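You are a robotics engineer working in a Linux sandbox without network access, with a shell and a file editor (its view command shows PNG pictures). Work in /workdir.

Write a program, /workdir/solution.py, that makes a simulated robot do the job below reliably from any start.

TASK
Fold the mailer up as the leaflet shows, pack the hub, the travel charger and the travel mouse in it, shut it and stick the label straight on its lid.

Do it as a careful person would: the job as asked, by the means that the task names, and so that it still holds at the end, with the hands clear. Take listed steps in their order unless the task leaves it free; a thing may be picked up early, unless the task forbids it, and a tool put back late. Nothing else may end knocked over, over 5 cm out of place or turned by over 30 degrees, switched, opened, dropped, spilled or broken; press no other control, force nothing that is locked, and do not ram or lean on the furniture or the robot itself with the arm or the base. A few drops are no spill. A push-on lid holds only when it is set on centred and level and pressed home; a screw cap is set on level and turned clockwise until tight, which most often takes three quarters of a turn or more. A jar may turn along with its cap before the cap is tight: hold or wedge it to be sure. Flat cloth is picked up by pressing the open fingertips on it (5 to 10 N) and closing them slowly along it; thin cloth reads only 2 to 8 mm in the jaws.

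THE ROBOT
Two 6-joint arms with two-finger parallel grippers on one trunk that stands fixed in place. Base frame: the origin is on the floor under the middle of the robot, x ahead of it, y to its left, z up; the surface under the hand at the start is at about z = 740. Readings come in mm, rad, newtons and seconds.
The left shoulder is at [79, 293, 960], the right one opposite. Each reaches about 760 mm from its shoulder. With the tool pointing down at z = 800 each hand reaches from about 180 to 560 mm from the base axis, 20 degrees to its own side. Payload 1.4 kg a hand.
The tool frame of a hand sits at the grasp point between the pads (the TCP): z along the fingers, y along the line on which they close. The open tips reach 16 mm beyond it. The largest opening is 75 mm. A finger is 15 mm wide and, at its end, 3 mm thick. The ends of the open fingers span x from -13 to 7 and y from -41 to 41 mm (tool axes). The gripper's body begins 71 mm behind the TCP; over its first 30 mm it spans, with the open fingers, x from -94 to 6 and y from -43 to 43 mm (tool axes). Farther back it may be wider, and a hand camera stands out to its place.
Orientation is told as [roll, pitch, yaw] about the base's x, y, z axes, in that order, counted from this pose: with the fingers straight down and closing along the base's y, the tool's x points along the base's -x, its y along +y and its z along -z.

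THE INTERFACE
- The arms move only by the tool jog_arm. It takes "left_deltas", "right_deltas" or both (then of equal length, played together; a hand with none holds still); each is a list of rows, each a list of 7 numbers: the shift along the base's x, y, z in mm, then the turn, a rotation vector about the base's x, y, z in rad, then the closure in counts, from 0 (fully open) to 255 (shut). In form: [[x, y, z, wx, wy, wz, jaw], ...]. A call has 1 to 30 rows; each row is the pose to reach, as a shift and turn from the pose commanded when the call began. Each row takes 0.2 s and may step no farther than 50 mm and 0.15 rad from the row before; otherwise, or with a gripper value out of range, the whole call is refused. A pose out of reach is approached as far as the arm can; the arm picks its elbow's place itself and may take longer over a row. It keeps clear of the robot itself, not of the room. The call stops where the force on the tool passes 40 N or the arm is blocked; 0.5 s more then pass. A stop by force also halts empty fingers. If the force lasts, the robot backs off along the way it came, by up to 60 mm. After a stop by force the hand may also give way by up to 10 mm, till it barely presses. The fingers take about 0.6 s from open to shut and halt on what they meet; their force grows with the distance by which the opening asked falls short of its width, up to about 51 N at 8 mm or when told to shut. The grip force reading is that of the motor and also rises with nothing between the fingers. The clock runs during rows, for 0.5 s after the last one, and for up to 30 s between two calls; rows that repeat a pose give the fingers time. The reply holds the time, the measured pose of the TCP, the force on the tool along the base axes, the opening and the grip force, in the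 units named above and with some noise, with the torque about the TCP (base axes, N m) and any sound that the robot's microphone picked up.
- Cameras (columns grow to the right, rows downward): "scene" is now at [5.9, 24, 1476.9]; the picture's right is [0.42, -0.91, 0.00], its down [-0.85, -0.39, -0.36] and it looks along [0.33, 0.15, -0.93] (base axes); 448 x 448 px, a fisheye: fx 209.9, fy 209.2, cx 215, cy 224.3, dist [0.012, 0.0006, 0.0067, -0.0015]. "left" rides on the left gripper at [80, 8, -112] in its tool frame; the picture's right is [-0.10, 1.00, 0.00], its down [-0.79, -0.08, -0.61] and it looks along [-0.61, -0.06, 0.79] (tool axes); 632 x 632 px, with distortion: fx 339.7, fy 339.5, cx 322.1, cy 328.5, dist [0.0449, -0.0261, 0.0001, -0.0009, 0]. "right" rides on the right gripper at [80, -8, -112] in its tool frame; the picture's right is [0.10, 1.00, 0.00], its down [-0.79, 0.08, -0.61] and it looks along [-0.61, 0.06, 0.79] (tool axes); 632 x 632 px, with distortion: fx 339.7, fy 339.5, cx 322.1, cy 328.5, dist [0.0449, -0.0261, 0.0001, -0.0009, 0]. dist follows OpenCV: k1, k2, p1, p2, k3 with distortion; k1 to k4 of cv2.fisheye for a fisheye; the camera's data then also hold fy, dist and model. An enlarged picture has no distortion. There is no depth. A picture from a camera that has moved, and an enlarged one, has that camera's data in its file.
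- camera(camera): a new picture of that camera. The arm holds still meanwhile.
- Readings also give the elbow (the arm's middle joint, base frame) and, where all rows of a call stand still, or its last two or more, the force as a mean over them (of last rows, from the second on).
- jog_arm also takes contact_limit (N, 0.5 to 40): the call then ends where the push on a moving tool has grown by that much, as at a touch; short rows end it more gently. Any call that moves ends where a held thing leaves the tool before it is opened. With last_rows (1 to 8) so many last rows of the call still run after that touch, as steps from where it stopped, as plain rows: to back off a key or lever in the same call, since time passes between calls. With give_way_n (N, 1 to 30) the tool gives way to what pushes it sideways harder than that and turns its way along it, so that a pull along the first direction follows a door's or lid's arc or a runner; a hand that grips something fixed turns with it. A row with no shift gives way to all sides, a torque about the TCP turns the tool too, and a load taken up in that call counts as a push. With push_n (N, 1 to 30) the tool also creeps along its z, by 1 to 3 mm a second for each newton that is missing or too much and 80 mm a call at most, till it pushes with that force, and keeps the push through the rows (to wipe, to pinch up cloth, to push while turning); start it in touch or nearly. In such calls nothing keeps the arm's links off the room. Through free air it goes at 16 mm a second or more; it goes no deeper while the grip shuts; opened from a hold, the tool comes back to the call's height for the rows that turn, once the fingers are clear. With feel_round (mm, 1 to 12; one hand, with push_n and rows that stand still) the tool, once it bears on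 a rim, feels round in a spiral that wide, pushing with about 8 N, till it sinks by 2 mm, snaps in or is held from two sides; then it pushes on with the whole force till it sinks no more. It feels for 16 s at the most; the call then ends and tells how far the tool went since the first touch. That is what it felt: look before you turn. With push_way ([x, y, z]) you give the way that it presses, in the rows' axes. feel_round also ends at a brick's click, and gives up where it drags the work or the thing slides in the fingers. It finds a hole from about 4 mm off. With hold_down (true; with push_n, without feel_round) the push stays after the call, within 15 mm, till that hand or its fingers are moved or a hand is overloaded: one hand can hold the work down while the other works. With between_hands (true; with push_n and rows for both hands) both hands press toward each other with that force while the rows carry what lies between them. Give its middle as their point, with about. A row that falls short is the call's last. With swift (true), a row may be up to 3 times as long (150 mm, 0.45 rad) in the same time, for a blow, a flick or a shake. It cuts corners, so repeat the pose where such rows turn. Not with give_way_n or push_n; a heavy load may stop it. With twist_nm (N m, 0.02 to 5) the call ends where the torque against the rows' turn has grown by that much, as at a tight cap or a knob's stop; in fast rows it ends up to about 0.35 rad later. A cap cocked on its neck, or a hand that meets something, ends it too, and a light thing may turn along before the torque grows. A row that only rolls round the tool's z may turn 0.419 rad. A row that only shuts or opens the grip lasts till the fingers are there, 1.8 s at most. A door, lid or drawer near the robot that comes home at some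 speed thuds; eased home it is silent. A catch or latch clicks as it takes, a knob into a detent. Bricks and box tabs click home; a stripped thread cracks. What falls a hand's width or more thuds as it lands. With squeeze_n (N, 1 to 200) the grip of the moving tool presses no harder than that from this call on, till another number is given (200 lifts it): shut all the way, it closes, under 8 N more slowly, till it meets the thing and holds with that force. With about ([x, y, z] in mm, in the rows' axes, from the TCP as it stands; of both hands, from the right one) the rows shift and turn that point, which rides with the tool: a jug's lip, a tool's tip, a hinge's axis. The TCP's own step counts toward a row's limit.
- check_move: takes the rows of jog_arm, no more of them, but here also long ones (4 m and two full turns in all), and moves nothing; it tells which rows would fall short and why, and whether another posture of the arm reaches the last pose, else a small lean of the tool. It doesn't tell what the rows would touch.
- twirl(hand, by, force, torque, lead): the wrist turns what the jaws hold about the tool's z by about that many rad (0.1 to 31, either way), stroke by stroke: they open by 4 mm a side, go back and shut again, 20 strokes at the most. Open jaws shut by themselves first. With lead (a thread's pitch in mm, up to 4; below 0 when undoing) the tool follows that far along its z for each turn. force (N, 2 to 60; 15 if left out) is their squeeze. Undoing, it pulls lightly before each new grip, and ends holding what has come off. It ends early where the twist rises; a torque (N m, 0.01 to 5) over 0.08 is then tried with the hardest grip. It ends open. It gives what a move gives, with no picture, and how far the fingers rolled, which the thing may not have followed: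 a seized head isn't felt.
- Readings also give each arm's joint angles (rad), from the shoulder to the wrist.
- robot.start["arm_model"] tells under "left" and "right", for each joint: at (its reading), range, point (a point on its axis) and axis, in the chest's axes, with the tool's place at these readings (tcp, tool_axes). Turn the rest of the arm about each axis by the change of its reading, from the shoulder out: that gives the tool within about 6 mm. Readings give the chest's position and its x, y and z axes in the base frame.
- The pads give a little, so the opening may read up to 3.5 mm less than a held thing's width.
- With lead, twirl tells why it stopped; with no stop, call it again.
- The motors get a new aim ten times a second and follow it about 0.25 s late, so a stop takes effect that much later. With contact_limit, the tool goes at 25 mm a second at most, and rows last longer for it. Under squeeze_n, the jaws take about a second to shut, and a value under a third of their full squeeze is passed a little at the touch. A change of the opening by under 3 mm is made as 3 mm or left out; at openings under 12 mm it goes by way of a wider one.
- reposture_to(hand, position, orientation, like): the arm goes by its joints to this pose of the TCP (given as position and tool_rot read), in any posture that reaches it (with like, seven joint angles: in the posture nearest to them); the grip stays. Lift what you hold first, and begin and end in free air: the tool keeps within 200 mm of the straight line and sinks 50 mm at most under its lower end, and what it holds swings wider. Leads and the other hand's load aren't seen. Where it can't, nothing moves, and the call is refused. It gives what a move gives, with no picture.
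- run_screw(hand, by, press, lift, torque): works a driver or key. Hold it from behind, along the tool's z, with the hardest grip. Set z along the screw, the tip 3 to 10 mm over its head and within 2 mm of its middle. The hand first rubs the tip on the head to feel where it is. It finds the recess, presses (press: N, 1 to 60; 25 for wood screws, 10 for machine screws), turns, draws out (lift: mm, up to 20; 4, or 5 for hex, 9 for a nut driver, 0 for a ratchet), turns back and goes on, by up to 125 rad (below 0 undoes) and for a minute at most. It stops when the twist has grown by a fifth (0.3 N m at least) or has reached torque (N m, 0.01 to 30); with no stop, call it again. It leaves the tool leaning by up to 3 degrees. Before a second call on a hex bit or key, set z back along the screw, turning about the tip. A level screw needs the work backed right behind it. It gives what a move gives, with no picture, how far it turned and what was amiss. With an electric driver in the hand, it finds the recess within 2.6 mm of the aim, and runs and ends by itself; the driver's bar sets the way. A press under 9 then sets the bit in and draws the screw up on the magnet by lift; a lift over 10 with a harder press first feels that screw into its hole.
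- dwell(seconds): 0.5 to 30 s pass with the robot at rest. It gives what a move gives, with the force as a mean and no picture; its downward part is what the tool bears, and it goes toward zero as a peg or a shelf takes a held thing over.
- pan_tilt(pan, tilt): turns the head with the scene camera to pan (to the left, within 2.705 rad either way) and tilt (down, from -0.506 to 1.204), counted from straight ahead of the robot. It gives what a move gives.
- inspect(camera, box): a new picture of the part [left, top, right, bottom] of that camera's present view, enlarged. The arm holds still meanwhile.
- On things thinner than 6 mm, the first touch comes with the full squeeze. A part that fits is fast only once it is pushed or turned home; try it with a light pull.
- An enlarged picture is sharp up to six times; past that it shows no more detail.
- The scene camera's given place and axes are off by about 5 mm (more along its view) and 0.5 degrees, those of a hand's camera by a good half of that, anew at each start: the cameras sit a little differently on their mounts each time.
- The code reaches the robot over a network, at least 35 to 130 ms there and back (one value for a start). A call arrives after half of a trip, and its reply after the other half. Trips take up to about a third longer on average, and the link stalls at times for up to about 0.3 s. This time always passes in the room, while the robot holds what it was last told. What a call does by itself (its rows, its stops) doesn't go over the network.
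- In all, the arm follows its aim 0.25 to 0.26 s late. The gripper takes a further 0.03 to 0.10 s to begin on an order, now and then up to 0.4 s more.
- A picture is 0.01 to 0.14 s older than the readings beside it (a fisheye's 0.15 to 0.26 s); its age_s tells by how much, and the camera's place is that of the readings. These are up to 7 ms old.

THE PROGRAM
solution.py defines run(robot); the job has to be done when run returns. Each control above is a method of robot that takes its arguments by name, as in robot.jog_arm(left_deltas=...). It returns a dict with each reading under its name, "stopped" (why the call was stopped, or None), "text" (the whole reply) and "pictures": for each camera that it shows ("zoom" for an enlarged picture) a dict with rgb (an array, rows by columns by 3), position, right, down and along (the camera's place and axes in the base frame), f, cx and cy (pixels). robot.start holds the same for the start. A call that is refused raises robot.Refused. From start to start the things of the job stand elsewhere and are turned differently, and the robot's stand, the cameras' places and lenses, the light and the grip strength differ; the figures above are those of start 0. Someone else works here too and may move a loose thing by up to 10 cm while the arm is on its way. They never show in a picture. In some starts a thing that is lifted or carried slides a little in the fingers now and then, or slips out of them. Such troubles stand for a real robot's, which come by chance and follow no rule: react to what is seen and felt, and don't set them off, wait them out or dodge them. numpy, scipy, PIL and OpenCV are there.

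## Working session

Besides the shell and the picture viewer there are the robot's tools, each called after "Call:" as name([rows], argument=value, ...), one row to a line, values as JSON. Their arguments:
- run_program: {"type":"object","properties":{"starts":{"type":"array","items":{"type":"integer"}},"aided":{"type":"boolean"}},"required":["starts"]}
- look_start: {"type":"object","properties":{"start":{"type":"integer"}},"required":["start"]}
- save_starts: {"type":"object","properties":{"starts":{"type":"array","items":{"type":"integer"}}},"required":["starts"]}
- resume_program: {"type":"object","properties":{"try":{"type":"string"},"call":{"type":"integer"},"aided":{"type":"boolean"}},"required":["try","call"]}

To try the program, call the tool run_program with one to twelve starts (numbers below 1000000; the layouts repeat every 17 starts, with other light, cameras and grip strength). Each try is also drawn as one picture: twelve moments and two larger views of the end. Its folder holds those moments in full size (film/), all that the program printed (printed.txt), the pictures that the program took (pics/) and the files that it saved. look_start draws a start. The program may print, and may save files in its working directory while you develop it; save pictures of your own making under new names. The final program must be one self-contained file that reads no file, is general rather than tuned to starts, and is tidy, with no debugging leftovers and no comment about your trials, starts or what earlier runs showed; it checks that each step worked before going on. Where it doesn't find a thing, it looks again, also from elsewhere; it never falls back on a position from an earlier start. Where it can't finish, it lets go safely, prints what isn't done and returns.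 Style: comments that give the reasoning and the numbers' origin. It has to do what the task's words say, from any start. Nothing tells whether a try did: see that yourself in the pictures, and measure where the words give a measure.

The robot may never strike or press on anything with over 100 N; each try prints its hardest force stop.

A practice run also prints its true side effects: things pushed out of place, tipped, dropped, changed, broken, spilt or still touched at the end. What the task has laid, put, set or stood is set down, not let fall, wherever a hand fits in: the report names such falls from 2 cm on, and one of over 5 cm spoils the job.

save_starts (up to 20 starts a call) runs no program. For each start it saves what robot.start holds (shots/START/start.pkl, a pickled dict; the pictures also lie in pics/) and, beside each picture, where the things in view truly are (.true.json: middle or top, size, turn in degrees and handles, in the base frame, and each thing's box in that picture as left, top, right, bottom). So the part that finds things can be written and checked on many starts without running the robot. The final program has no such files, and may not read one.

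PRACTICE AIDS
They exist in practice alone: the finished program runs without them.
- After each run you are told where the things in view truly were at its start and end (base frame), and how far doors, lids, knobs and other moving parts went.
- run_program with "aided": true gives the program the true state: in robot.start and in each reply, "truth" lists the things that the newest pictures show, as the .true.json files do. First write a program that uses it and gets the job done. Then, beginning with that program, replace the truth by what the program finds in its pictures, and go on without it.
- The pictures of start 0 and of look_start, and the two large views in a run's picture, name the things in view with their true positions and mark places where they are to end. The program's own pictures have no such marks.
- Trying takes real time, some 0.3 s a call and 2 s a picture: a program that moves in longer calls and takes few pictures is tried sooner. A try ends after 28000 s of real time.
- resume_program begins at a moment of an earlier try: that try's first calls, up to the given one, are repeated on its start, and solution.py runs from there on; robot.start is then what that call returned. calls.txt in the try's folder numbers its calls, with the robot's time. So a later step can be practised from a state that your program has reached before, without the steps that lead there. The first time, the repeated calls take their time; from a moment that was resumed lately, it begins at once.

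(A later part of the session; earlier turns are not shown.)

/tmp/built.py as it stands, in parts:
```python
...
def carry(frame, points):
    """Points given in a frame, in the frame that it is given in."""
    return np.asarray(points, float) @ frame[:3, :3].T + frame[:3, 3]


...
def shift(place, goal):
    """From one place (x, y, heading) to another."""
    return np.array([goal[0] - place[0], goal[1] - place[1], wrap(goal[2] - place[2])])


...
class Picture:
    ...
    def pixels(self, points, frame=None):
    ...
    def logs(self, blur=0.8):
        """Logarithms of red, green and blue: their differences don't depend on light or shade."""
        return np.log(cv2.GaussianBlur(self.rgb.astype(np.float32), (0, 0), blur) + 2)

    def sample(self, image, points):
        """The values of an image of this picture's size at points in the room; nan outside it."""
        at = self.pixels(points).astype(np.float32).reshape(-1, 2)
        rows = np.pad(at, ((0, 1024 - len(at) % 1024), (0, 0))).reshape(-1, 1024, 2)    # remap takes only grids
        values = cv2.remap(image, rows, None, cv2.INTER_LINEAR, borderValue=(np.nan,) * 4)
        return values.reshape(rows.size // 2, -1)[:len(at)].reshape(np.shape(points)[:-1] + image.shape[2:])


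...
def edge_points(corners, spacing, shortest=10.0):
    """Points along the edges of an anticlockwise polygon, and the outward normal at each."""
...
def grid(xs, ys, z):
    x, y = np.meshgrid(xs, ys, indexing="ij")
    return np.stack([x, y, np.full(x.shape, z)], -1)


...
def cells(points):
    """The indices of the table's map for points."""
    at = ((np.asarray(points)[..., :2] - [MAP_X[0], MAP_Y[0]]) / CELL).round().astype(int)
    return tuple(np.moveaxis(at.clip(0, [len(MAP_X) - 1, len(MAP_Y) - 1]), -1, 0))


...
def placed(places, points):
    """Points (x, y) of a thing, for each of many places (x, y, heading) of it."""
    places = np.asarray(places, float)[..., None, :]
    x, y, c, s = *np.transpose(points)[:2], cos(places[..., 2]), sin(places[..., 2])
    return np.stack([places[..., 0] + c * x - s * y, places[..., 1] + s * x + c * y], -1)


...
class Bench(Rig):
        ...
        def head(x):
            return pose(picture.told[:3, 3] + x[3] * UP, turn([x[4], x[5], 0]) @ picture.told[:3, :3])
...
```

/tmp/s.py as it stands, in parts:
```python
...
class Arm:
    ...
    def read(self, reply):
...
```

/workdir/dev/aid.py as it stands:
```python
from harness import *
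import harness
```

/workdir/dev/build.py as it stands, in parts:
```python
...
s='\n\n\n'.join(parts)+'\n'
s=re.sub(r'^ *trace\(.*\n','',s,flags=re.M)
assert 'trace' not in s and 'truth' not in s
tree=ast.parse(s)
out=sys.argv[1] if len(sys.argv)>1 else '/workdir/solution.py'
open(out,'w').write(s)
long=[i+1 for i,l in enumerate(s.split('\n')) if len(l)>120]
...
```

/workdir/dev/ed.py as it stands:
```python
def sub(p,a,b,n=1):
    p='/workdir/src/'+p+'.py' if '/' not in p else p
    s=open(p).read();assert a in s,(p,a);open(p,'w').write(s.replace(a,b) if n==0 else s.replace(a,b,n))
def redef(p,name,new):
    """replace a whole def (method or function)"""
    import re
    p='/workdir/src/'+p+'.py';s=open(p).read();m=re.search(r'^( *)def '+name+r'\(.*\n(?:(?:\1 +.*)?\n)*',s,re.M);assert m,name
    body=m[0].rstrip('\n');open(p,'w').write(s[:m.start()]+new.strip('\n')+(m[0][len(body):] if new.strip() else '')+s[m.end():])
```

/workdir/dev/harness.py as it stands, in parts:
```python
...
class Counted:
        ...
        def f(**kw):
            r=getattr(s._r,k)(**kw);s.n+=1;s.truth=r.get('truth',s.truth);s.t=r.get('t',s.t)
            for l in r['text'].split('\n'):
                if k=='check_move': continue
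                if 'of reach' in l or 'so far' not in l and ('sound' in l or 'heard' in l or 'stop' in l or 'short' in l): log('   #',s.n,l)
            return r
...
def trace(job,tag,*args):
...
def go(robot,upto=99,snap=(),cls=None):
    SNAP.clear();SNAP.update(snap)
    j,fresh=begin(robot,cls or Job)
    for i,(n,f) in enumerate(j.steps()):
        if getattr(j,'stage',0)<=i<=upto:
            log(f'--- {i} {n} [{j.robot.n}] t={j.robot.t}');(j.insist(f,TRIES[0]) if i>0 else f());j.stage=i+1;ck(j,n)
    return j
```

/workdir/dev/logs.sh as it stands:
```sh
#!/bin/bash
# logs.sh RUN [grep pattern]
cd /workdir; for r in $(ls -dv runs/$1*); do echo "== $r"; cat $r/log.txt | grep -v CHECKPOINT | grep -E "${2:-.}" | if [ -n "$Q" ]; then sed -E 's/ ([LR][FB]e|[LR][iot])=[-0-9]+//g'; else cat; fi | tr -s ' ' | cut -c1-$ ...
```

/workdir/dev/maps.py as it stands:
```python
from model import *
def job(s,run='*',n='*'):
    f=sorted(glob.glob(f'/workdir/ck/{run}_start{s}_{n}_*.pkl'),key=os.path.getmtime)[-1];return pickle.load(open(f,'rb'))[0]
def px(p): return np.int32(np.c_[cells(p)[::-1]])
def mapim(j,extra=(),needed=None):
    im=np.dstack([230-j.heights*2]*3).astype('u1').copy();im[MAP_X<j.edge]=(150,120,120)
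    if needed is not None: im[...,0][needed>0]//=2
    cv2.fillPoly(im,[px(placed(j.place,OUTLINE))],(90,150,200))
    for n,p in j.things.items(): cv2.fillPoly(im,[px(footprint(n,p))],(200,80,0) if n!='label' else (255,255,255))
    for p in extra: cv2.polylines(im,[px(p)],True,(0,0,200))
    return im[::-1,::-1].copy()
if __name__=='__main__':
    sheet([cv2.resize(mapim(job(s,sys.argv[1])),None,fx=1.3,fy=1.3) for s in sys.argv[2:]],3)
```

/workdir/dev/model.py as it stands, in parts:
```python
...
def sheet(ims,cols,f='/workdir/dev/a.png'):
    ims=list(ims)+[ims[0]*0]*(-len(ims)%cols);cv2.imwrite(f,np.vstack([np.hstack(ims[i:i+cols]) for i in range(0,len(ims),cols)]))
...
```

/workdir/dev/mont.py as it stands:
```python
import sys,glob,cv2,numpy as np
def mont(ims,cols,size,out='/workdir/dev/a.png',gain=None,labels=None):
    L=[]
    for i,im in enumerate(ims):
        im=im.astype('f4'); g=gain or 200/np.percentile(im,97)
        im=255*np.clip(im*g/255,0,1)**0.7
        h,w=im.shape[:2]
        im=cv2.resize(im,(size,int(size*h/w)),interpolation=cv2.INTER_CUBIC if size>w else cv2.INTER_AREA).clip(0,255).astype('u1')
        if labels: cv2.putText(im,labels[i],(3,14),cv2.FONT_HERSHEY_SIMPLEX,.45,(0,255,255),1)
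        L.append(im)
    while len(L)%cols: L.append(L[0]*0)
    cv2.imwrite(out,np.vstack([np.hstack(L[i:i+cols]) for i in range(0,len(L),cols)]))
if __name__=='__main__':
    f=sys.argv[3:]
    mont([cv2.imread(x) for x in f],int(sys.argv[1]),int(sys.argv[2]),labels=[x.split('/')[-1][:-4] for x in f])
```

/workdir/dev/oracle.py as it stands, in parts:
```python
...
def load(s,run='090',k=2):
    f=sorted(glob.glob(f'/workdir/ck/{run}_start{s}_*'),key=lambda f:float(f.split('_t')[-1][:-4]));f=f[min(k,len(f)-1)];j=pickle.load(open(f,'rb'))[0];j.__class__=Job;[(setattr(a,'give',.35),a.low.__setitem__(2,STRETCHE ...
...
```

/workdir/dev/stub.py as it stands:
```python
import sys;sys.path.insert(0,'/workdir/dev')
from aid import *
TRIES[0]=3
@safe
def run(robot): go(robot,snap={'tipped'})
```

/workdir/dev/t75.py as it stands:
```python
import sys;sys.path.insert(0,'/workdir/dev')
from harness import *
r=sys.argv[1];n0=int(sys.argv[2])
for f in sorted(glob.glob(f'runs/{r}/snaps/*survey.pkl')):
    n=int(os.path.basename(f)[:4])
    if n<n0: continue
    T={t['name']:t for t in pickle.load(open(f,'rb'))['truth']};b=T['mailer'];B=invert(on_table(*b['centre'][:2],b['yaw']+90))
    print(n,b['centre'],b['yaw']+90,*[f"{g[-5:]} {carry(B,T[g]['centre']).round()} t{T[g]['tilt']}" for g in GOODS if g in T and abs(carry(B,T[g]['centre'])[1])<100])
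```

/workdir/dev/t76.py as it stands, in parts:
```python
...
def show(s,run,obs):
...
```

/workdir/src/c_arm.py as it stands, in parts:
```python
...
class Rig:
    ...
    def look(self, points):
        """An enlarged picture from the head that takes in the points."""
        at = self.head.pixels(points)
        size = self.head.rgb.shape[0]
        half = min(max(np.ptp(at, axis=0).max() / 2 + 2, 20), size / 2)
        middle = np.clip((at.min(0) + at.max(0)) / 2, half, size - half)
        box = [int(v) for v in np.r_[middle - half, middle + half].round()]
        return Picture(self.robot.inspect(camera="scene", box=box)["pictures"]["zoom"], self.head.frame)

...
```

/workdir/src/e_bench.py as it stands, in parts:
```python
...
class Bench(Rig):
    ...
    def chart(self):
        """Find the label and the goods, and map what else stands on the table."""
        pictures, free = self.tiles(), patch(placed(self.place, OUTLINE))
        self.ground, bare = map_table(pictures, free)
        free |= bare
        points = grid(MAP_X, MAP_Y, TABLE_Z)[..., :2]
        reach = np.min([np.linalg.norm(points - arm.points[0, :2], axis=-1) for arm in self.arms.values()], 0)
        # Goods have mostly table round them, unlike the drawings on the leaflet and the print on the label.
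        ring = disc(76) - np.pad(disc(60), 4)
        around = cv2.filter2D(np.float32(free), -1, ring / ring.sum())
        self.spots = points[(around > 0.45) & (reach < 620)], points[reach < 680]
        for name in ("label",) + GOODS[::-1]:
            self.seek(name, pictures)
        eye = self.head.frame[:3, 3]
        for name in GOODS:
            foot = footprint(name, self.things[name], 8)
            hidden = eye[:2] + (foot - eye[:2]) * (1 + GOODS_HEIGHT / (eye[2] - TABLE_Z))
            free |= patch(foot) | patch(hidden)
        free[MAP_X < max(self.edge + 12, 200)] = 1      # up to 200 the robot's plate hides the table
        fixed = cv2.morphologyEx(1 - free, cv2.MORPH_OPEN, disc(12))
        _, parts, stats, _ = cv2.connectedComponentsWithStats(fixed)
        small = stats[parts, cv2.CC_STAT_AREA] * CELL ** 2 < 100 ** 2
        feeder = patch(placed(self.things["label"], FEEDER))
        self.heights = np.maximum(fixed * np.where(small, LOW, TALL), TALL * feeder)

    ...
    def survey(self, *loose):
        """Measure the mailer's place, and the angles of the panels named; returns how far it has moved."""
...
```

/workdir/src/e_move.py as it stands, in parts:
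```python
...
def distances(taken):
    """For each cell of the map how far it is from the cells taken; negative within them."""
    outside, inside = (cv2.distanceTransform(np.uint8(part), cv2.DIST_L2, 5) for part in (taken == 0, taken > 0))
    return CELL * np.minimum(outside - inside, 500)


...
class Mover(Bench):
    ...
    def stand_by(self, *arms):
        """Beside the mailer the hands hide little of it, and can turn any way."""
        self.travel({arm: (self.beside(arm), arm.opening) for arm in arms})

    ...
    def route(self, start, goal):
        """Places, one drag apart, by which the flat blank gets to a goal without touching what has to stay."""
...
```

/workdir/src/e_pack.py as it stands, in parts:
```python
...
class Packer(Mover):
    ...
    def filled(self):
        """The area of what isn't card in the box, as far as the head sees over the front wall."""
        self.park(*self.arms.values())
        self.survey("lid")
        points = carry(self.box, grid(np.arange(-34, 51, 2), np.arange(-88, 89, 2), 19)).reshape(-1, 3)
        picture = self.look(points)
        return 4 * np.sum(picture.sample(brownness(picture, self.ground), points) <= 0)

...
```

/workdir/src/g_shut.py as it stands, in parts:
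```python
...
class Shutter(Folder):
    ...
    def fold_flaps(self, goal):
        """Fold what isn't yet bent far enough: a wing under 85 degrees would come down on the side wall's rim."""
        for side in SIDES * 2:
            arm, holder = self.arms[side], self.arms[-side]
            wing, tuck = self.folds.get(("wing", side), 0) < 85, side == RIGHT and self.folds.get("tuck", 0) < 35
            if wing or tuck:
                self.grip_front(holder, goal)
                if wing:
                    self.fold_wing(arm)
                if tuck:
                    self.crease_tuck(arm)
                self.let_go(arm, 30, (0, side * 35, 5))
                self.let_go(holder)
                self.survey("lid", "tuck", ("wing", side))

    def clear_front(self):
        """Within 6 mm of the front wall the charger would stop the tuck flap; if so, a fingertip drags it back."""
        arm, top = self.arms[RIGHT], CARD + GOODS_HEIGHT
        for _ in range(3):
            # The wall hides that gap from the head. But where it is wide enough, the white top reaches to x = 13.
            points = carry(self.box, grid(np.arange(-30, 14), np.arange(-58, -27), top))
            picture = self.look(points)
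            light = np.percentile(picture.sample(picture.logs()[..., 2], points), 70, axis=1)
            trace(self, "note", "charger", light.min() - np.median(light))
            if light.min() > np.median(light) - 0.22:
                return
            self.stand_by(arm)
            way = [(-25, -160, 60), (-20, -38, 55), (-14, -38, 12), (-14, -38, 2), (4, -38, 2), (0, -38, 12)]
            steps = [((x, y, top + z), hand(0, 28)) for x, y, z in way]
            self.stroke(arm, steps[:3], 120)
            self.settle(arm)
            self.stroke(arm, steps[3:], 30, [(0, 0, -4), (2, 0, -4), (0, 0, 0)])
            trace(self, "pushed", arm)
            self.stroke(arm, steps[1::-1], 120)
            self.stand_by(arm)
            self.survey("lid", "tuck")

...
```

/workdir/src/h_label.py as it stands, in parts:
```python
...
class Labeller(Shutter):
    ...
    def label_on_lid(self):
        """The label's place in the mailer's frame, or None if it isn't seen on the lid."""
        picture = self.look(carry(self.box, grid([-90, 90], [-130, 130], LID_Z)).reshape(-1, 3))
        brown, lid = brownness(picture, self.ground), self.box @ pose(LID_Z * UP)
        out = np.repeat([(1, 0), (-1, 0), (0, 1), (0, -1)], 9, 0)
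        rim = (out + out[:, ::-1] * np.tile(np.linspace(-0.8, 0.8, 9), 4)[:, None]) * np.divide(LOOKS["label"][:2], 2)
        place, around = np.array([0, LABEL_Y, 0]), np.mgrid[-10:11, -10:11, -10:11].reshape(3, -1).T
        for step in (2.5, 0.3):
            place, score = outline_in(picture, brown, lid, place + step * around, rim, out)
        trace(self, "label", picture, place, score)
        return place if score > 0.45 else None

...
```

```bash
cd /workdir/dev; cat > p1.py <<'E'
from ed import *
sub('g_shut','''            # The wall hides that gap from the head. But where it is wide enough, the white top reaches to x = 13.
            points = carry(self.box, grid(np.arange(-30, 14), np.arange(-58, -27), top))
            picture = self.look(points)
            light = np.percentile(picture.sample(picture.logs()[..., 2], points), 70, axis=1)
            trace(self, "note", "charger", light.min() - np.median(light))
            if light.min() > np.median(light) - 0.22:
''','''            points = carry(self.box, grid(np.arange(-52, 26), np.arange(-62, -23), top))
            picture = self.look(points)
            light = np.percentile(picture.sample(picture.logs()[..., 2], points), 88, axis=1)
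            trace(self, "note", "charger", picture, np.sum(light > np.median(light) - 0.25))
            # The wall hides the 14 mm behind it from the head, so of the white top's 64 mm at least 56 are to show.
            if np.sum(light > np.median(light) - 0.25) >= 56:
''')
E
python p1.py; cat > t83.py <<'E'
from maps import *
import harness
harness.trace=lambda *a:None
ims=[]
j=pickle.load(open(sorted(glob.glob(f'/workdir/ck/107_start124_*'),key=lambda f:float(f.split('_t')[-1][:-4]))[1],'rb'))[0];j.__class__=Job
for st in [(323.2,97.1,-110.),(294,94.5,-97.2),(293.3,96.9,-81.1)]:
    for c in(-999,84):
        harness.COLUMN=c;j.place=np.array(st)
        R=j.route(j.place,j.stations.opening);P=[j.place]+R
        g=[round(np.linalg.norm(placed(np.linspace(a,a+shift(a,b),10),edge_points(OUTLINE,20)[0]),axis=-1).min()-84) for a,b in zip(P,P[1:])]
        r=[int(distances(j.heights)[cells(placed(np.linspace(a,a+shift(a,b),10),edge_points(OUTLINE,20)[0]))].min()) for a,b in zip(P,P[1:])]
        print(g,r,np.round(P).astype(int).tolist())
    ims.append(cv2.resize(mapim(j,[placed(p,OUTLINE) for p in R]),None,fx=1.5,fy=1.5))
sheet(ims,3)
E
python t83.py
```

```text
[17, 7, 8, 25] [47, 35, 21, 23] [[323, 97, -110], [312, 102, -82], [301, 97, -55], [264, 46, -28], [236, -10, 0]]
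[29, 29, 27, 34] [44, 40, 26, 32] [[323, 97, -110], [322, 112, -82], [321, 117, -55], [274, 56, -28], [236, -10, 0]]
[-35, -38, 2] [36, 32, 19] [[294, 94, -97], [267, 71, -65], [245, 34, -32], [236, -10, 0]]
[16, 51, 54, 38] [34, 34, 34, 42] [[294, 94, -97], [354, 123, -73], [337, 114, -49], [326, 99, -24], [236, -10, 0]]
[-27, -22, 13] [36, 19, 19] [[293, 97, -81], [267, 68, -54], [247, 31, -27], [236, -10, 0]]
[-1, 27, 28, 68, 38] [25, 24, 23, 50, 42] [[293, 97, -81], [340, 104, -81], [321, 96, -54], [307, 80, -27], [302, 60, 0], [236, -10, 0]]
```

View /workdir/dev/a.png

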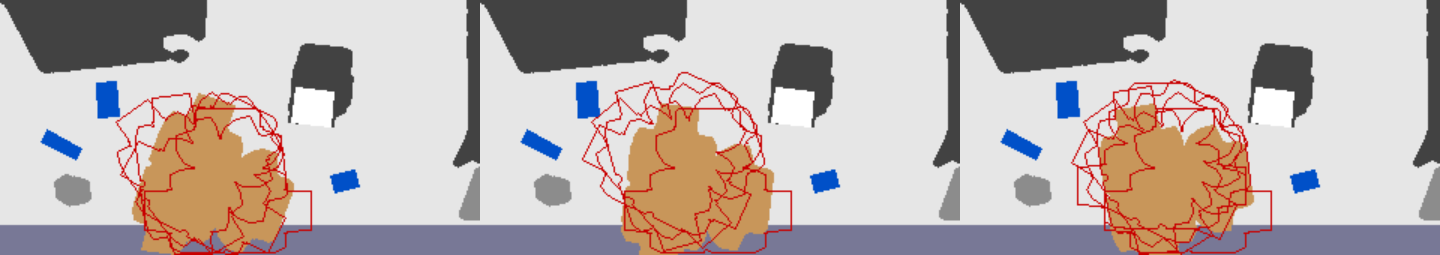

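```bash
cd /workdir; cat > solution.py <<'E'
import sys;sys.path.insert(0,'/workdir/dev')
from aid import *
TRIES[0]=3
@safe
def run(robot):
    j=go(robot,upto=11,snap={'pushed'})
E
```

```text
(no output)
```

Call:
resume_program(try="107_start122", call=569, aided=true)

```text
start 122: the program ran to its end; ended at 931 s after 3 calls; force stops 0; side effects: none; picture: runs/108_start122/film.png
truly, at the start (base frame, mm): mailer middle [315.0, -21.0, 741.0], turned -85.0 degrees; hub middle [334.0, 278.0, 748.0], turned 172.0 degrees; mailer inside top [319.0, -21.0, 743.0], turned -85.0 degrees; travel charger middle [288.0, -392.0, 751.0], turned -67.0 degrees; travel mouse middle [526.0, 177.0, 752.0], turned -99.0 degrees; label middle [393.0, -411.0, 815.0], turned -112.0 degrees; mailer left outer wall middle [303.0, 110.0, 741.0], turned to -0.0 degrees (shut 90.0, open 0.0); mailer left back ear middle [387.0, 111.0, 741.0], turned to 0.0 degrees (shut 90.0, open 0.0); mailer left wall top middle [300.0, 142.0, 741.0], turned to 0.0 degrees (shut 90.0, open 0.0); mailer left inner wall middle [297.0, 173.0, 741.0], turned to 0.0 degrees (shut 90.0, open 0.0); mailer left front ear middle [220.0, 96.0, 741.0], turned to -0.0 degrees (shut 90.0, open 0.0); mailer back wall middle [400.0, -13.0, 741.0], turned to -0.0 degrees (shut 90.0, open 0.0); mailer right outer wall middle [327.0, -153.0, 741.0], turned to -0.0 degrees (shut 90.0, open 0.0); mailer right wall top middle [329.0, -184.0, 741.0], turned to 0.0 degrees (shut 90.0, open 0.0); mailer right front ear middle [243.0, -153.0, 741.0], turned to -0.0 degrees (shut 90.0, open 0.0); mailer front wall middle [230.0, -29.0, 741.0], turned to 0.0 degrees (shut 90.0, open 0.0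)
truly, at the end (base frame, mm): mailer middle [365.0, 27.0, 741.0], turned -85.0 degrees; hub middle [400.0, -11.0, 751.0], turned 95.0 degrees; mailer inside top [369.0, 28.0, 743.0], turned -85.0 degrees; travel charger middle [347.0, -19.0, 754.0], turned 96.0 degrees; travel mouse middle [368.0, 71.0, 755.0], turned -84.0 degrees; label middle [393.0, -411.0, 815.0], turned -112.0 degrees; mailer left wall top middle [356.0, 127.0, 799.0], turned to 80.6 degrees (shut 90.0, open 0.0); mailer left lid wing middle [403.0, 123.0, 857.0], turned to 91.4 degrees (shut 90.0, open 0.0); mailer right wall top middle [375.0, -72.0, 799.0], turned to 80.9 degrees (shut 90.0, open 0.0); mailer left outer wall middle [355.0, 130.0, 770.0], turned to 89.6 degrees (shut 90.0, open 0.0); mailer left inner wall middle [356.0, 123.0, 772.0], turned to 98.5 degrees (shut 90.0, open 0.0); orange clip caddy middle [290.0, 350.0, 759.0], turned -84.0 degrees; mailer right outer wall middle [375.0, -76.0, 770.0], turned to 89.6 degrees (shut 90.0, open 0.0); mailer left back ear middle [388.0, 130.0, 769.0], turned to 89.5 degrees (shut 90.0, open 0.0); mailer right inner wall middle [374.0, -69.0, 772.0], turned to 98.3 degrees (shut 90.0, open 0.0); mailer right lid wing middle [420.0, -60.0, 857.0], turned to 90.5 degrees (shut 90.0, open 0.0)
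truly, parts that move: mailer left outer wall turns from 90 (shut) to 0 (open) degrees: -0 at the start, -0 to 90.5 on the way, 89.6 at the end; mailer left back ear turns from 90 (shut) to 0 (open) degrees: 0 at the start, -5.2 to 142.3 on the way, 89.5 at the end; mailer left wall top turns from 90 (shut) to 0 (open) degrees: 0 at the start, -0.2 to 99.1 on the way, 80.6 at the end; mailer left inner wall turns from 90 (shut) to 0 (open) degrees: 0 at the start, 0 to 106 on the way, 98.5 at the end; mailer left front ear turns from 90 (shut) to 0 (open) degrees: -0 at the start, -17.1 to 147.4 on the way, 89.5 at the end; mailer back wall turns from 90 (shut) to 0 (open) degrees: -0 at the start, -0.9 to 89.4 on the way, 89.3 at the end; mailer right outer wall turns from 90 (shut) to 0 (open) degrees: -0 at the start, -0 to 90.5 on the way, 89.6 at the end; mailer right wall top turns from 90 (shut) to 0 (open) degrees: 0 at the start, -0.2 to 98.6 on the way, 80.9 at the end
```

```bash
cd /workdir; cut -c1-260 runs/108_start122/log.txt; cat runs/108_start122/printed.txt | tail -3
```

```text
RESUMED /workdir/ck/107_start122_569_t931.0.pkl 931.0
--- 11 shutting the lid [569] t=931.0
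EXC TypeError('only length-1 arrays can be converted to Python scalars') [('sol', 6), ('har', 148), ('e_m', 122), ('i_j', 101), ('g_s', 159), ('g_s', 89), ('c_a', 289)]
[572] exc: box 365,27,741 h5 B~89 F~90 LBe=90 LFe=90 Li=98 Lo=90 Lt=81 Lw=91 RFe=90 Ro=90 Rt=81
[572] exc: box 365,27,741 h5 B~89 F~90 LBe=90 LFe=90 Li=98 Lo=90 Lt=81 Lw=91 RFe=90 Ro=90 Rt=81 | l off [-0.1 -3.3 -1.1] F [-1  0  0] g29.6 | r off [ 1.7 -2.2 -1. ] F [0 0 1] g30.0
[array([-24.1, 210.8, 108.9]), array([ -64.7, -206. ,  109. ])]
```

```bash
cd /workdir/dev; cat > p1.py <<'E'
from ed import *
sub('c_arm','at = self.head.pixels(points)\n','at = self.head.pixels(points).reshape(-1, 2)\n')
sub('h_label','LID_Z)).reshape(-1, 3))','LID_Z)))')
sub('e_pack',', 19)).reshape(-1, 3)',', 19))')
E
python p1.py; grep -n "look(.*reshape" ../src/*.py
```

```text
../src/e_bench.py:50:        return self.look(grid(MAP_X[[15, -1]], MAP_Y[[15, -5]], TABLE_Z).reshape(-1, 3))
../src/e_bench.py:137:        return [self.look(grid([x - 150, x + 150], [y - 170, y + 170], TABLE_Z).reshape(-1, 3))
```

Call:
resume_program(try="107_start122", call=569, aided=true)

```text
start 122: the program ran to its end; ended at 998 s after 35 calls; force stops 0; side effects: none; picture: runs/109_start122/film.png
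truly, at the start (base frame, mm): mailer middle [315.0, -21.0, 741.0], turned -85.0 degrees; hub middle [334.0, 278.0, 748.0], turned 172.0 degrees; mailer inside top [319.0, -21.0, 743.0], turned -85.0 degrees; travel charger middle [288.0, -392.0, 751.0], turned -67.0 degrees; travel mouse middle [526.0, 177.0, 752.0], turned -99.0 degrees; label middle [393.0, -411.0, 815.0], turned -112.0 degrees; mailer left outer wall middle [303.0, 110.0, 741.0], turned to -0.0 degrees (shut 90.0, open 0.0); mailer left back ear middle [387.0, 111.0, 741.0], turned to 0.0 degrees (shut 90.0, open 0.0); mailer left wall top middle [300.0, 142.0, 741.0], turned to 0.0 degrees (shut 90.0, open 0.0); mailer left inner wall middle [297.0, 173.0, 741.0], turned to 0.0 degrees (shut 90.0, open 0.0); mailer left front ear middle [220.0, 96.0, 741.0], turned to -0.0 degrees (shut 90.0, open 0.0); mailer back wall middle [400.0, -13.0, 741.0], turned to -0.0 degrees (shut 90.0, open 0.0); mailer right outer wall middle [327.0, -153.0, 741.0], turned to -0.0 degrees (shut 90.0, open 0.0); mailer right wall top middle [329.0, -184.0, 741.0], turned to 0.0 degrees (shut 90.0, open 0.0); mailer right front ear middle [243.0, -153.0, 741.0], turned to -0.0 degrees (shut 90.0, open 0.0); mailer front wall middle [230.0, -29.0, 741.0], turned to 0.0 degrees (shut 90.0, open 0.0)
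truly, at the end (base frame, mm): mailer middle [367.0, 28.0, 741.0], turned -84.0 degrees; label middle [393.0, -411.0, 815.0], turned -112.0 degrees; mailer left wall top middle [357.0, 128.0, 799.0], turned to 80.6 degrees (shut 90.0, open 0.0); mailer left outer wall middle [357.0, 131.0, 770.0], turned to 89.6 degrees (shut 90.0, open 0.0); mailer left lid wing middle [357.0, 119.0, 778.0], turned to 91.3 degrees (shut 90.0, open 0.0); mailer left inner wall middle [357.0, 124.0, 772.0], turned to 98.5 degrees (shut 90.0, open 0.0); mailer left front ear middle [325.0, 125.0, 769.0], turned to 89.5 degrees (shut 90.0, open 0.0); orange clip caddy middle [290.0, 350.0, 759.0], turned -84.0 degrees; mailer lid middle [367.0, 28.0, 799.0], turned to 87.9 degrees (shut 90.0, open 0.0); mailer tuck flap middle [313.0, 23.0, 775.0], turned to 91.6 degrees (shut 90.0, open 0.0); mailer back wall middle [422.0, 34.0, 770.0], turned to 91.3 degrees (shut 90.0, open 0.0); mailer front wall middle [310.0, 23.0, 770.0], turned to 89.1 degrees (shut 90.0, open 0.0); label feeder middle [428.0, -425.0, 777.0], turned -112.0 degrees; mailer right lid wing middle [375.0, -63.0, 778.0], turned to 90.1 degrees (shut 90.0, open 0.0); mailer right wall top middle [377.0, -71.0, 799.0], turned to 80.9 degrees (shut 90.0, open 0.0); mailer right inner wall middle [376.0, -68.0, 772.0], turned to 98.2 degrees (shut 90.0, open 0.0)
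truly, parts that move: mailer left outer wall turns from 90 (shut) to 0 (open) degrees: -0 at the start, -0 to 89.6 on the way, 89.6 at the end; mailer left back ear turns from 90 (shut) to 0 (open) degrees: 0 at the start, 0 to 89.5 on the way, 89.5 at the end; mailer left wall top turns from 90 (shut) to 0 (open) degrees: 0 at the start, 0 to 80.6 on the way, 80.6 at the end; mailer left inner wall turns from 90 (shut) to 0 (open) degrees: 0 at the start, 0 to 98.5 on the way, 98.5 at the end; mailer left front ear turns from 90 (shut) to 0 (open) degrees: -0 at the start, -0 to 89.5 on the way, 89.5 at the end; mailer back wall turns from 90 (shut) to 0 (open) degrees: -0 at the start, -0 to 91.3 on the way, 91.3 at the end; mailer right outer wall turns from 90 (shut) to 0 (open) degrees: -0 at the start, -0 to 89.6 on the way, 89.6 at the end; mailer right wall top turns from 90 (shut) to 0 (open) degrees: 0 at the start, 0 to 80.9 on the way, 80.9 at the end
```

```bash
cd /workdir; Q=1 W=200 dev/logs.sh 109; python dev/t75.py 109_start122 0; python dev/mont.py 4 350 runs/109_start122/snaps/*note.png runs/109_start122/snaps/*pushed*.png
```

```text
== runs/109_start122
RESUMED /workdir/ck/107_start122_569_t931.0.pkl 931.0
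--- 11 shutting the lid [569] t=931.0
[570] note charger 50
[576] pushed: box 367,28,741 h6 B=89 F=90 Rw=90 lid=-9 | r off [ 1.3 -2. -1.9] F [ 2 2 -1] g0.0
[580] survey [362. 29.5 6.2] err[ 0.9 -1. -0.2] 0.84 lid:-6 tuck:43 | box 367,28,741 h6 F~90 Lw=91
[581] note charger 60
[585] above: box 366,27,741 h6 B=89 F=90 Lw=91 lid=-9 tuck=65
[586] led: box 366,27,741 h6 B=91 F=90 Lw=91 Rw=90 lid=45 tuck=93 | r off [-0.3 -1.6 0.9] F [-1 1 5] g43.3 | l off [-0.3 -1. -0.3] F [ 0 0 -1] g0.0
[588] led: box 367,28,741 h6 B=91 F=90 Lw=91 Rw=90 lid=70 tuck=108 | r off [ 0.9 -0.6 0.6] F [-1 2 1] g43.3 | l off [-2.2 -0.6 0.5] F [1 0 0] g0.0
[589] rolled: box 367,28,741 h6 B=91 F=90 Lw=91 Rw=90 lid=73 tuck=102 | r off [-0.8 0.3 -0. ] F [-2 -2 3] g42.9 | l off [-2.1 -0.6 0.5] F [1 1 1] g0.0
[590] rolled: box 367,28,741 h6 B=91 F=90 Lw=91 Rw=90 lid=81 tuck=97 | r off [ 0.1 0.5 -1.3] F [-1 -2 2] g42.9 | l off [-2.2 -0.5 0.5] F [0 0 1] g0.0
[591] rolled: box 367,28,741 h6 B=91 F=89 Lw=91 Rw=90 lid=88 tuck=91 | r off [ 3.3 -0.2 -0.8] F [-2 -2 12] g42.9 | l off [-2.3 -0.5 0.5] F [-1 0 0] g0.0
[592] home: box 367,28,741 h6 B=91 F=89 Lw=91 Rw=90 lid=88 tuck=91 | l off [-2.3 -0.5 0.5] F [-1 0 1] g0.0 | r off [ 3.3 -0.2 -0.8] F [-2 -1 12] g42.9
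[598] free: box 367,28,741 h6 F~89 Lw=91 Rw=90
[599] survey [362. 30.5 5.8] err[ 0.9 0. -0.6] 0.97 | box 367,28,741 h6 F~89 Lw=91 Rw=90
[603] shut 90.00: box 367,28,741 h6 B=91 F=89 Lw=91 lid=88 tuck=92
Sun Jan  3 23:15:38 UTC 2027
580 [367.0, 28.0, 741.0] 6.0 hub [ 38. -42.  11.] t0 arger [-12. -43.  14.] t0 mouse [ 8. 43. 15.] t0
599 [367.0, 28.0, 741.0] 6.0 hub [ 37. -41.  12.] t1 arger [-12. -43.  14.] t0 mouse [ 8. 43. 15.] t0
```

View /workdir/dev/a.png

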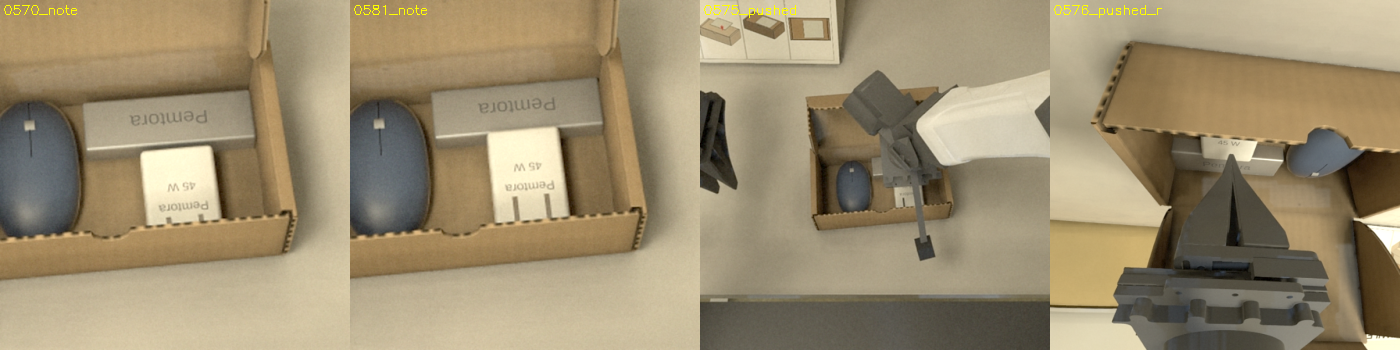

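```bash
cd /workdir; grep -ho "lid:[-0-9]* tuck:[-0-9]*" runs/10[257]_*/log.txt runs/098*/log.txt | sed 's/.*tuck://' | sort -n | uniq -c | tr -s ' ' | tr '\n' ';'; sed -n '/def locate/,/def survey/p' src/e_bench.py; cd dev; cat > p1.py <<'E'
from ed import *
sub('e_bench','TABLE_Z).reshape(-1, 3))','TABLE_Z))',0)
sub('g_shut','''            self.stand_by(arm)
            self.survey("lid", "tuck")''','''            self.stand_by(arm)
            self.survey("lid")''')
E
python p1.py; diff ../src/e_bench.py ../old/src_ctx17/e_bench.py; cp stub.py ../solution.py
```

```text
 1 -14; 3 -10; 4 -9; 8 -8; 5 -7; 10 -6; 2 -5; 2 -4; 3 -3; 1 40; 1 43; 1 45; 28 64; 1 68; 1 76; 1 80; 2 86; 1 88; 1 90;    def locate(self):
        """Look for the mailer in the shape that it has by now; returns how far it has moved."""
        if not self.folds:
            return self.find_blank()
        if self.folds["back"] < 75:
            return self.survey(*(name for name in ("floor", "back") if name in self.folds))
        unlatched = [side for side in SIDES if 0 < self.folds.get(("inner", side), 0) < 90]
        return self.survey("lid", *((name, side) for side in unlatched for name in ("outer", "rim")))

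    def survey(self, *loose):
50c50
<         return self.look(grid(MAP_X[[15, -1]], MAP_Y[[15, -5]], TABLE_Z))
---
>         return self.look(grid(MAP_X[[15, -1]], MAP_Y[[15, -5]], TABLE_Z).reshape(-1, 3))
137c137
<         return [self.look(grid([x - 150, x + 150], [y - 170, y + 170], TABLE_Z))
---
>         return [self.look(grid([x - 150, x + 150], [y - 170, y + 170], TABLE_Z).reshape(-1, 3))
```

```bash
cd /workdir; sed -i 's/self.folds.get("tuck", 0) < 35/self.folds.get("tuck", 0) < 18/' src/g_shut.py; grep -n '"tuck", 0' src/g_shut.py; python dev/build.py /tmp/s.py && python -c "import ast;ast.parse(open('/tmp/s.py').read())"; cat solution.py
```

```text
73:            wing, tuck = self.folds.get(("wing", side), 0) < 85, side == RIGHT and self.folds.get("tuck", 0) < 18
/tmp/s.py 2408 lines; 0 long; unused: ['run']
import sys;sys.path.insert(0,'/workdir/dev')
from aid import *
TRIES[0]=3
@safe
def run(robot): go(robot,snap={'tipped'})
```

Call:
run_program(starts=[107,114,123,125,127,128,130,132,134,135,141,148], aided=true)

```text
start 107: the program ran to its end; ended at 1076 s after 687 calls; force stops 0; side effects: none; picture: runs/110_start107/film.png
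truly, at the start (base frame, mm): mailer middle [480.0, 81.0, 741.0], turned 146.0 degrees; hub middle [422.0, 402.0, 748.0], turned 172.0 degrees; mailer inside top [477.0, 78.0, 743.0], turned 146.0 degrees; travel charger middle [316.0, -321.0, 751.0], turned -165.0 degrees; travel mouse middle [503.0, 289.0, 752.0], turned 77.0 degrees; label middle [515.0, -237.0, 815.0], turned -97.0 degrees; mailer right lid wing middle [292.0, 2.0, 741.0], turned to 0.0 degrees (shut 90.0, open 0.0); mailer right wall top middle [343.0, 172.0, 741.0], turned to 0.0 degrees (shut 90.0, open 0.0); mailer right inner wall middle [317.0, 189.0, 741.0], turned to 0.0 degrees (shut 90.0, open 0.0); mailer right back ear middle [329.0, 80.0, 741.0], turned to 0.0 degrees (shut 90.0, open 0.0); mailer right outer wall middle [370.0, 154.0, 741.0], turned to -0.0 degrees (shut 90.0, open 0.0); mailer tuck flap middle [342.0, -126.0, 741.0], turned to -0.0 degrees (shut 90.0, open 0.0); mailer lid middle [386.0, -59.0, 741.0], turned to -0.0 degrees (shut 90.0, open 0.0); mailer right front ear middle [422.0, 220.0, 741.0], turned to -0.0 degrees (shut 90.0, open 0.0); mailer back wall middle [432.0, 10.0, 741.0], turned to -0.0 degrees (shut 90.0, open 0.0); mailer left lid wing middle [480.0, -123.0, 741.0], turned to 0.0 degrees (shut 90.0, open 0.0)
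truly, at the end (base frame, mm): mailer middle [368.0, -5.0, 741.0], turned -89.0 degrees; label middle [368.0, -26.0, 801.0], turned -89.0 degrees; orange clip caddy middle [290.0, 400.0, 759.0], turned -84.0 degrees; mailer right wall top middle [370.0, -105.0, 799.0], turned to 80.6 degrees (shut 90.0, open 0.0); mailer left wall top middle [365.0, 95.0, 799.0], turned to 80.6 degrees (shut 90.0, open 0.0); mailer right front ear middle [338.0, -106.0, 769.0], turned to 89.5 degrees (shut 90.0, open 0.0); mailer left front ear middle [333.0, 94.0, 769.0], turned to 89.5 degrees (shut 90.0, open 0.0); label feeder middle [541.0, -247.0, 777.0], turned -89.0 degrees; mailer right outer wall middle [370.0, -109.0, 770.0], turned to 89.6 degrees (shut 90.0, open 0.0); mailer left outer wall middle [365.0, 98.0, 770.0], turned to 89.6 degrees (shut 90.0, open 0.0); mailer right lid wing middle [369.0, -98.0, 778.0], turned to 88.9 degrees (shut 90.0, open 0.0); mailer right inner wall middle [370.0, -102.0, 772.0], turned to 98.6 degrees (shut 90.0, open 0.0); mailer left inner wall middle [366.0, 91.0, 772.0], turned to 98.6 degrees (shut 90.0, open 0.0); mailer left lid wing middle [365.0, 85.0, 778.0], turned to 95.0 degrees (shut 90.0, open 0.0); mailer left back ear middle [396.0, 96.0, 768.0], turned to 89.5 degrees (shut 90.0, open 0.0)
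truly, parts that move: mailer right lid wing turns from 90 (shut) to 0 (open) degrees: 0 at the start, -1.8 to 150.3 on the way, 88.9 at the end; mailer right wall top turns from 90 (shut) to 0 (open) degrees: 0 at the start, -0.2 to 99.2 on the way, 80.6 at the end; mailer right inner wall turns from 90 (shut) to 0 (open) degrees: 0 at the start, 0 to 105.4 on the way, 98.6 at the end; mailer right back ear turns from 90 (shut) to 0 (open) degrees: 0 at the start, -1.1 to 144.8 on the way, 89.5 at the end; mailer right outer wall turns from 90 (shut) to 0 (open) degrees: -0 at the start, -0 to 90.5 on the way, 89.6 at the end; mailer tuck flap turns from 90 (shut) to 0 (open) degrees: -0 at the start, -0.4 to 111.7 on the way, 91.6 at the end; mailer lid turns from 90 (shut) to 0 (open) degrees: -0 at the start, -23.6 to 88.3 on the way, 87.9 at the end; mailer right front ear turns from 90 (shut) to 0 (open) degrees: -0 at the start, -39.5 to 145 on the way, 89.5 at the end

start 114: the program ran to its end; ended at 1135 s after 722 calls; force stops 0; side effects: none; picture: runs/110_start114/film.png
truly, at the start (base frame, mm): mailer middle [415.0, -124.0, 741.0], turned -105.0 degrees; hub middle [381.0, 288.0, 748.0], turned -59.0 degrees; mailer inside top [419.0, -125.0, 743.0], turned -105.0 degrees; travel charger middle [250.0, -357.0, 751.0], turned 58.0 degrees; travel mouse middle [288.0, 62.0, 752.0], turned 178.0 degrees; label middle [432.0, -462.0, 815.0], turned -102.0 degrees; mailer right inner wall middle [365.0, -313.0, 741.0], turned to 0.0 degrees (shut 90.0, open 0.0); mailer right wall top middle [373.0, -283.0, 741.0], turned to 0.0 degrees (shut 90.0, open 0.0); mailer right outer wall middle [382.0, -252.0, 741.0], turned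 to -0.0 degrees (shut 90.0, open 0.0); mailer right front ear middle [303.0, -224.0, 741.0], turned to -0.0 degrees (shut 90.0, open 0.0); mailer left front ear middle [366.0, 18.0, 741.0], turned to -0.0 degrees (shut 90.0, open 0.0); mailer front wall middle [333.0, -103.0, 741.0], turned to 0.0 degrees (shut 90.0, open 0.0); mailer right back ear middle [464.0, -267.0, 741.0], turned to 0.0 degrees (shut 90.0, open 0.0); mailer left outer wall middle [449.0, 3.0, 741.0], turned to -0.0 degrees (shut 90.0, open 0.0); label feeder middle [469.0, -469.0, 777.0], turned -102.0 degrees; mailer left wall top middle [457.0, 34.0, 741.0], turned to 0.0 degrees (shut 90.0, open 0.0)
truly, at the end (base frame, mm): mailer middle [356.0, -5.0, 741.0], turned -89.0 degrees; label middle [355.0, -27.0, 801.0], turned -90.0 degrees; orange clip caddy middle [240.0, 300.0, 759.0], turned -84.0 degrees; label feeder middle [455.0, -469.0, 777.0], turned -96.0 degrees; mailer right wall top middle [357.0, -105.0, 799.0], turned to 79.9 degrees (shut 90.0, open 0.0); mailer left wall top middle [355.0, 95.0, 799.0], turned to 81.8 degrees (shut 90.0, open 0.0); mailer right front ear middle [325.0, -105.0, 769.0], turned to 89.5 degrees (shut 90.0, open 0.0); mailer right outer wall middle [357.0, -109.0, 770.0], turned to 89.6 degrees (shut 90.0, open 0.0); mailer left front ear middle [323.0, 95.0, 769.0], turned to 89.5 degrees (shut 90.0, open 0.0); mailer right lid wing middle [356.0, -97.0, 778.0], turned to 90.1 degrees (shut 90.0, open 0.0); mailer right inner wall middle [357.0, -101.0, 772.0], turned to 99.3 degrees (shut 90.0, open 0.0); mailer left outer wall middle [355.0, 98.0, 770.0], turned to 89.6 degrees (shut 90.0, open 0.0); mailer left inner wall middle [355.0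, 91.0, 771.0], turned to 97.4 degrees (shut 90.0, open 0.0); mailer left lid wing middle [354.0, 86.0, 778.0], turned to 92.8 degrees (shut 90.0, open 0.0); mailer left back ear middle [386.0, 95.0, 768.0], turned to 89.5 degrees (shut 90.0, open 0.0)
truly, parts that move: mailer right inner wall turns from 90 (shut) to 0 (open) degrees: 0 at the start, 0 to 112.4 on the way, 99.3 at the end; mailer right wall top turns from 90 (shut) to 0 (open) degrees: 0 at the start, -0.2 to 98.8 on the way, 79.9 at the end; mailer right outer wall turns from 90 (shut) to 0 (open) degrees: -0 at the start, -0.2 to 90.5 on the way, 89.6 at the end; mailer right front ear turns from 90 (shut) to 0 (open) degrees: -0 at the start, -27.3 to 147.1 on the way, 89.5 at the end; mailer left front ear turns from 90 (shut) to 0 (open) degrees: -0 at the start, -11.6 to 162.7 on the way, 89.5 at the end; mailer front wall turns from 90 (shut) to 0 (open) degrees: 0 at the start, -3.7 to 147.9 on the way, 89.1 at the end; mailer right back ear turns from 90 (shut) to 0 (open) degrees: 0 at the start, -1 to 141.8 on the way, 89.5 at the end; mailer left outer wall turns from 90 (shut) to 0 (open) degrees: -0 at the start, -0.2 to 90.5 on the way, 89.6 at the end

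start 123: the program ran to its end; ended at 928 s after 532 calls; force stops 0; side effects: none; picture: runs/110_start123/film.png
truly, at the start (base frame, mm): mailer middle [394.0, -4.0, 741.0], turned -104.0 degrees; hub middle [432.0, 314.0, 748.0], turned 101.0 degrees; mailer inside top [397.0, -5.0, 743.0], turned -104.0 degrees; travel charger middle [374.0, -386.0, 751.0], turned -171.0 degrees; travel mouse middle [529.0, 340.0, 752.0], turned -67.0 degrees; label middle [494.0, -256.0, 815.0], turned -119.0 degrees; mailer right wall top middle [354.0, -163.0, 741.0], turned to 0.0 degrees (shut 90.0, open 0.0); mailer right inner wall middle [346.0, -194.0, 741.0], turned to 0.0 degrees (shut 90.0, open 0.0); mailer left front ear middle [343.0, 137.0, 741.0], turned to -0.0 degrees (shut 90.0, open 0.0); mailer right outer wall middle [361.0, -132.0, 741.0], turned to -0.0 degrees (shut 90.0, open 0.0); mailer left wall top middle [433.0, 155.0, 741.0], turned to 0.0 degrees (shut 90.0, open 0.0); mailer left outer wall middle [426.0, 124.0, 741.0], turned to -0.0 degrees (shut 90.0, open 0.0); mailer left inner wall middle [441.0, 185.0, 741.0], turned to 0.0 degrees (shut 90.0, open 0.0); mailer right back ear middle [444.0, -146.0, 741.0], turned to 0.0 degrees (shut 90.0, open 0.0); mailer right front ear middle [282.0, -105.0, 741.0], turned to -0.0 degrees (shut 90.0, open 0.0); mailer front wall middle [311.0, 16.0, 741.0], turned to 0.0 degrees (shut 90.0, open 0.0)
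truly, at the end (base frame, mm): mailer middle [355.0, -14.0, 741.0], turned -89.0 degrees; travel charger middle [344.0, -58.0, 754.0], turned -89.0 degrees; label middle [356.0, -34.0, 801.0], turned -89.0 degrees; orange clip caddy middle [340.0, 400.0, 759.0], turned -84.0 degrees; label feeder middle [519.0, -275.0, 777.0], turned -114.0 degrees; mailer right wall top middle [357.0, -114.0, 799.0], turned to 80.5 degrees (shut 90.0, open 0.0); mailer right front ear middle [325.0, -115.0, 769.0], turned to 89.5 degrees (shut 90.0, open 0.0); mailer right outer wall middle [357.0, -118.0, 770.0], turned to 89.6 degrees (shut 90.0, open 0.0); mailer right lid wing middle [356.0, -106.0, 778.0], turned to 90.2 degrees (shut 90.0, open 0.0); mailer right inner wall middle [357.0, -111.0, 772.0], turned to 98.7 degrees (shut 90.0, open 0.0); mailer left wall top middle [352.0, 86.0, 799.0], turned to 81.6 degrees (shut 90.0, open 0.0); mailer left front ear middle [320.0, 85.0, 769.0], turned to 89.5 degrees (shut 90.0, open 0.0); mailer left outer wall middle [352.0, 89.0, 770.0], turned to 89.6 degrees (shut 90.0, open 0.0); mailer left inner wall middle [352.0, 82.0, 771.0], turned to 97.6 degrees (shut 90.0, open 0.0); mailer left lid wing middle [351.0, 77.0, 778.0], turned to 91.1 degrees (shut 90.0, open 0.0); mailer left back ear middle [383.0, 87.0, 768.0], turned to 89.5 degrees (shut 90.0, open 0.0)
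truly, parts that move: mailer right wall top turns from 90 (shut) to 0 (open) degrees: 0 at the start, -0.2 to 99 on the way, 80.5 at the end; mailer right inner wall turns from 90 (shut) to 0 (open) degrees: 0 at the start, 0 to 111.2 on the way, 98.7 at the end; mailer left front ear turns from 90 (shut) to 0 (open) degrees: -0 at the start, -19.1 to 150.2 on the way, 89.5 at the end; mailer right outer wall turns from 90 (shut) to 0 (open) degrees: -0 at the start, -0 to 90.5 on the way, 89.6 at the end; mailer left wall top turns from 90 (shut) to 0 (open) degrees: 0 at the start, -0.2 to 98.4 on the way, 81.6 at the end; mailer left outer wall turns from 90 (shut) to 0 (open) degrees: -0 at the start, -0.1 to 90.4 on the way, 89.6 at the end; mailer left inner wall turns from 90 (shut) to 0 (open) degrees: 0 at the start, 0 to 109.1 on the way, 97.6 at the end; mailer right back ear turns from 90 (shut) to 0 (open) degrees: 0 at the start, -1 to 142.7 on the way, 89.5 at the end

start 125: the program ran to its end; ended at 982 s after 569 calls; force stops 0; side effects: none; picture: runs/110_start125/film.png
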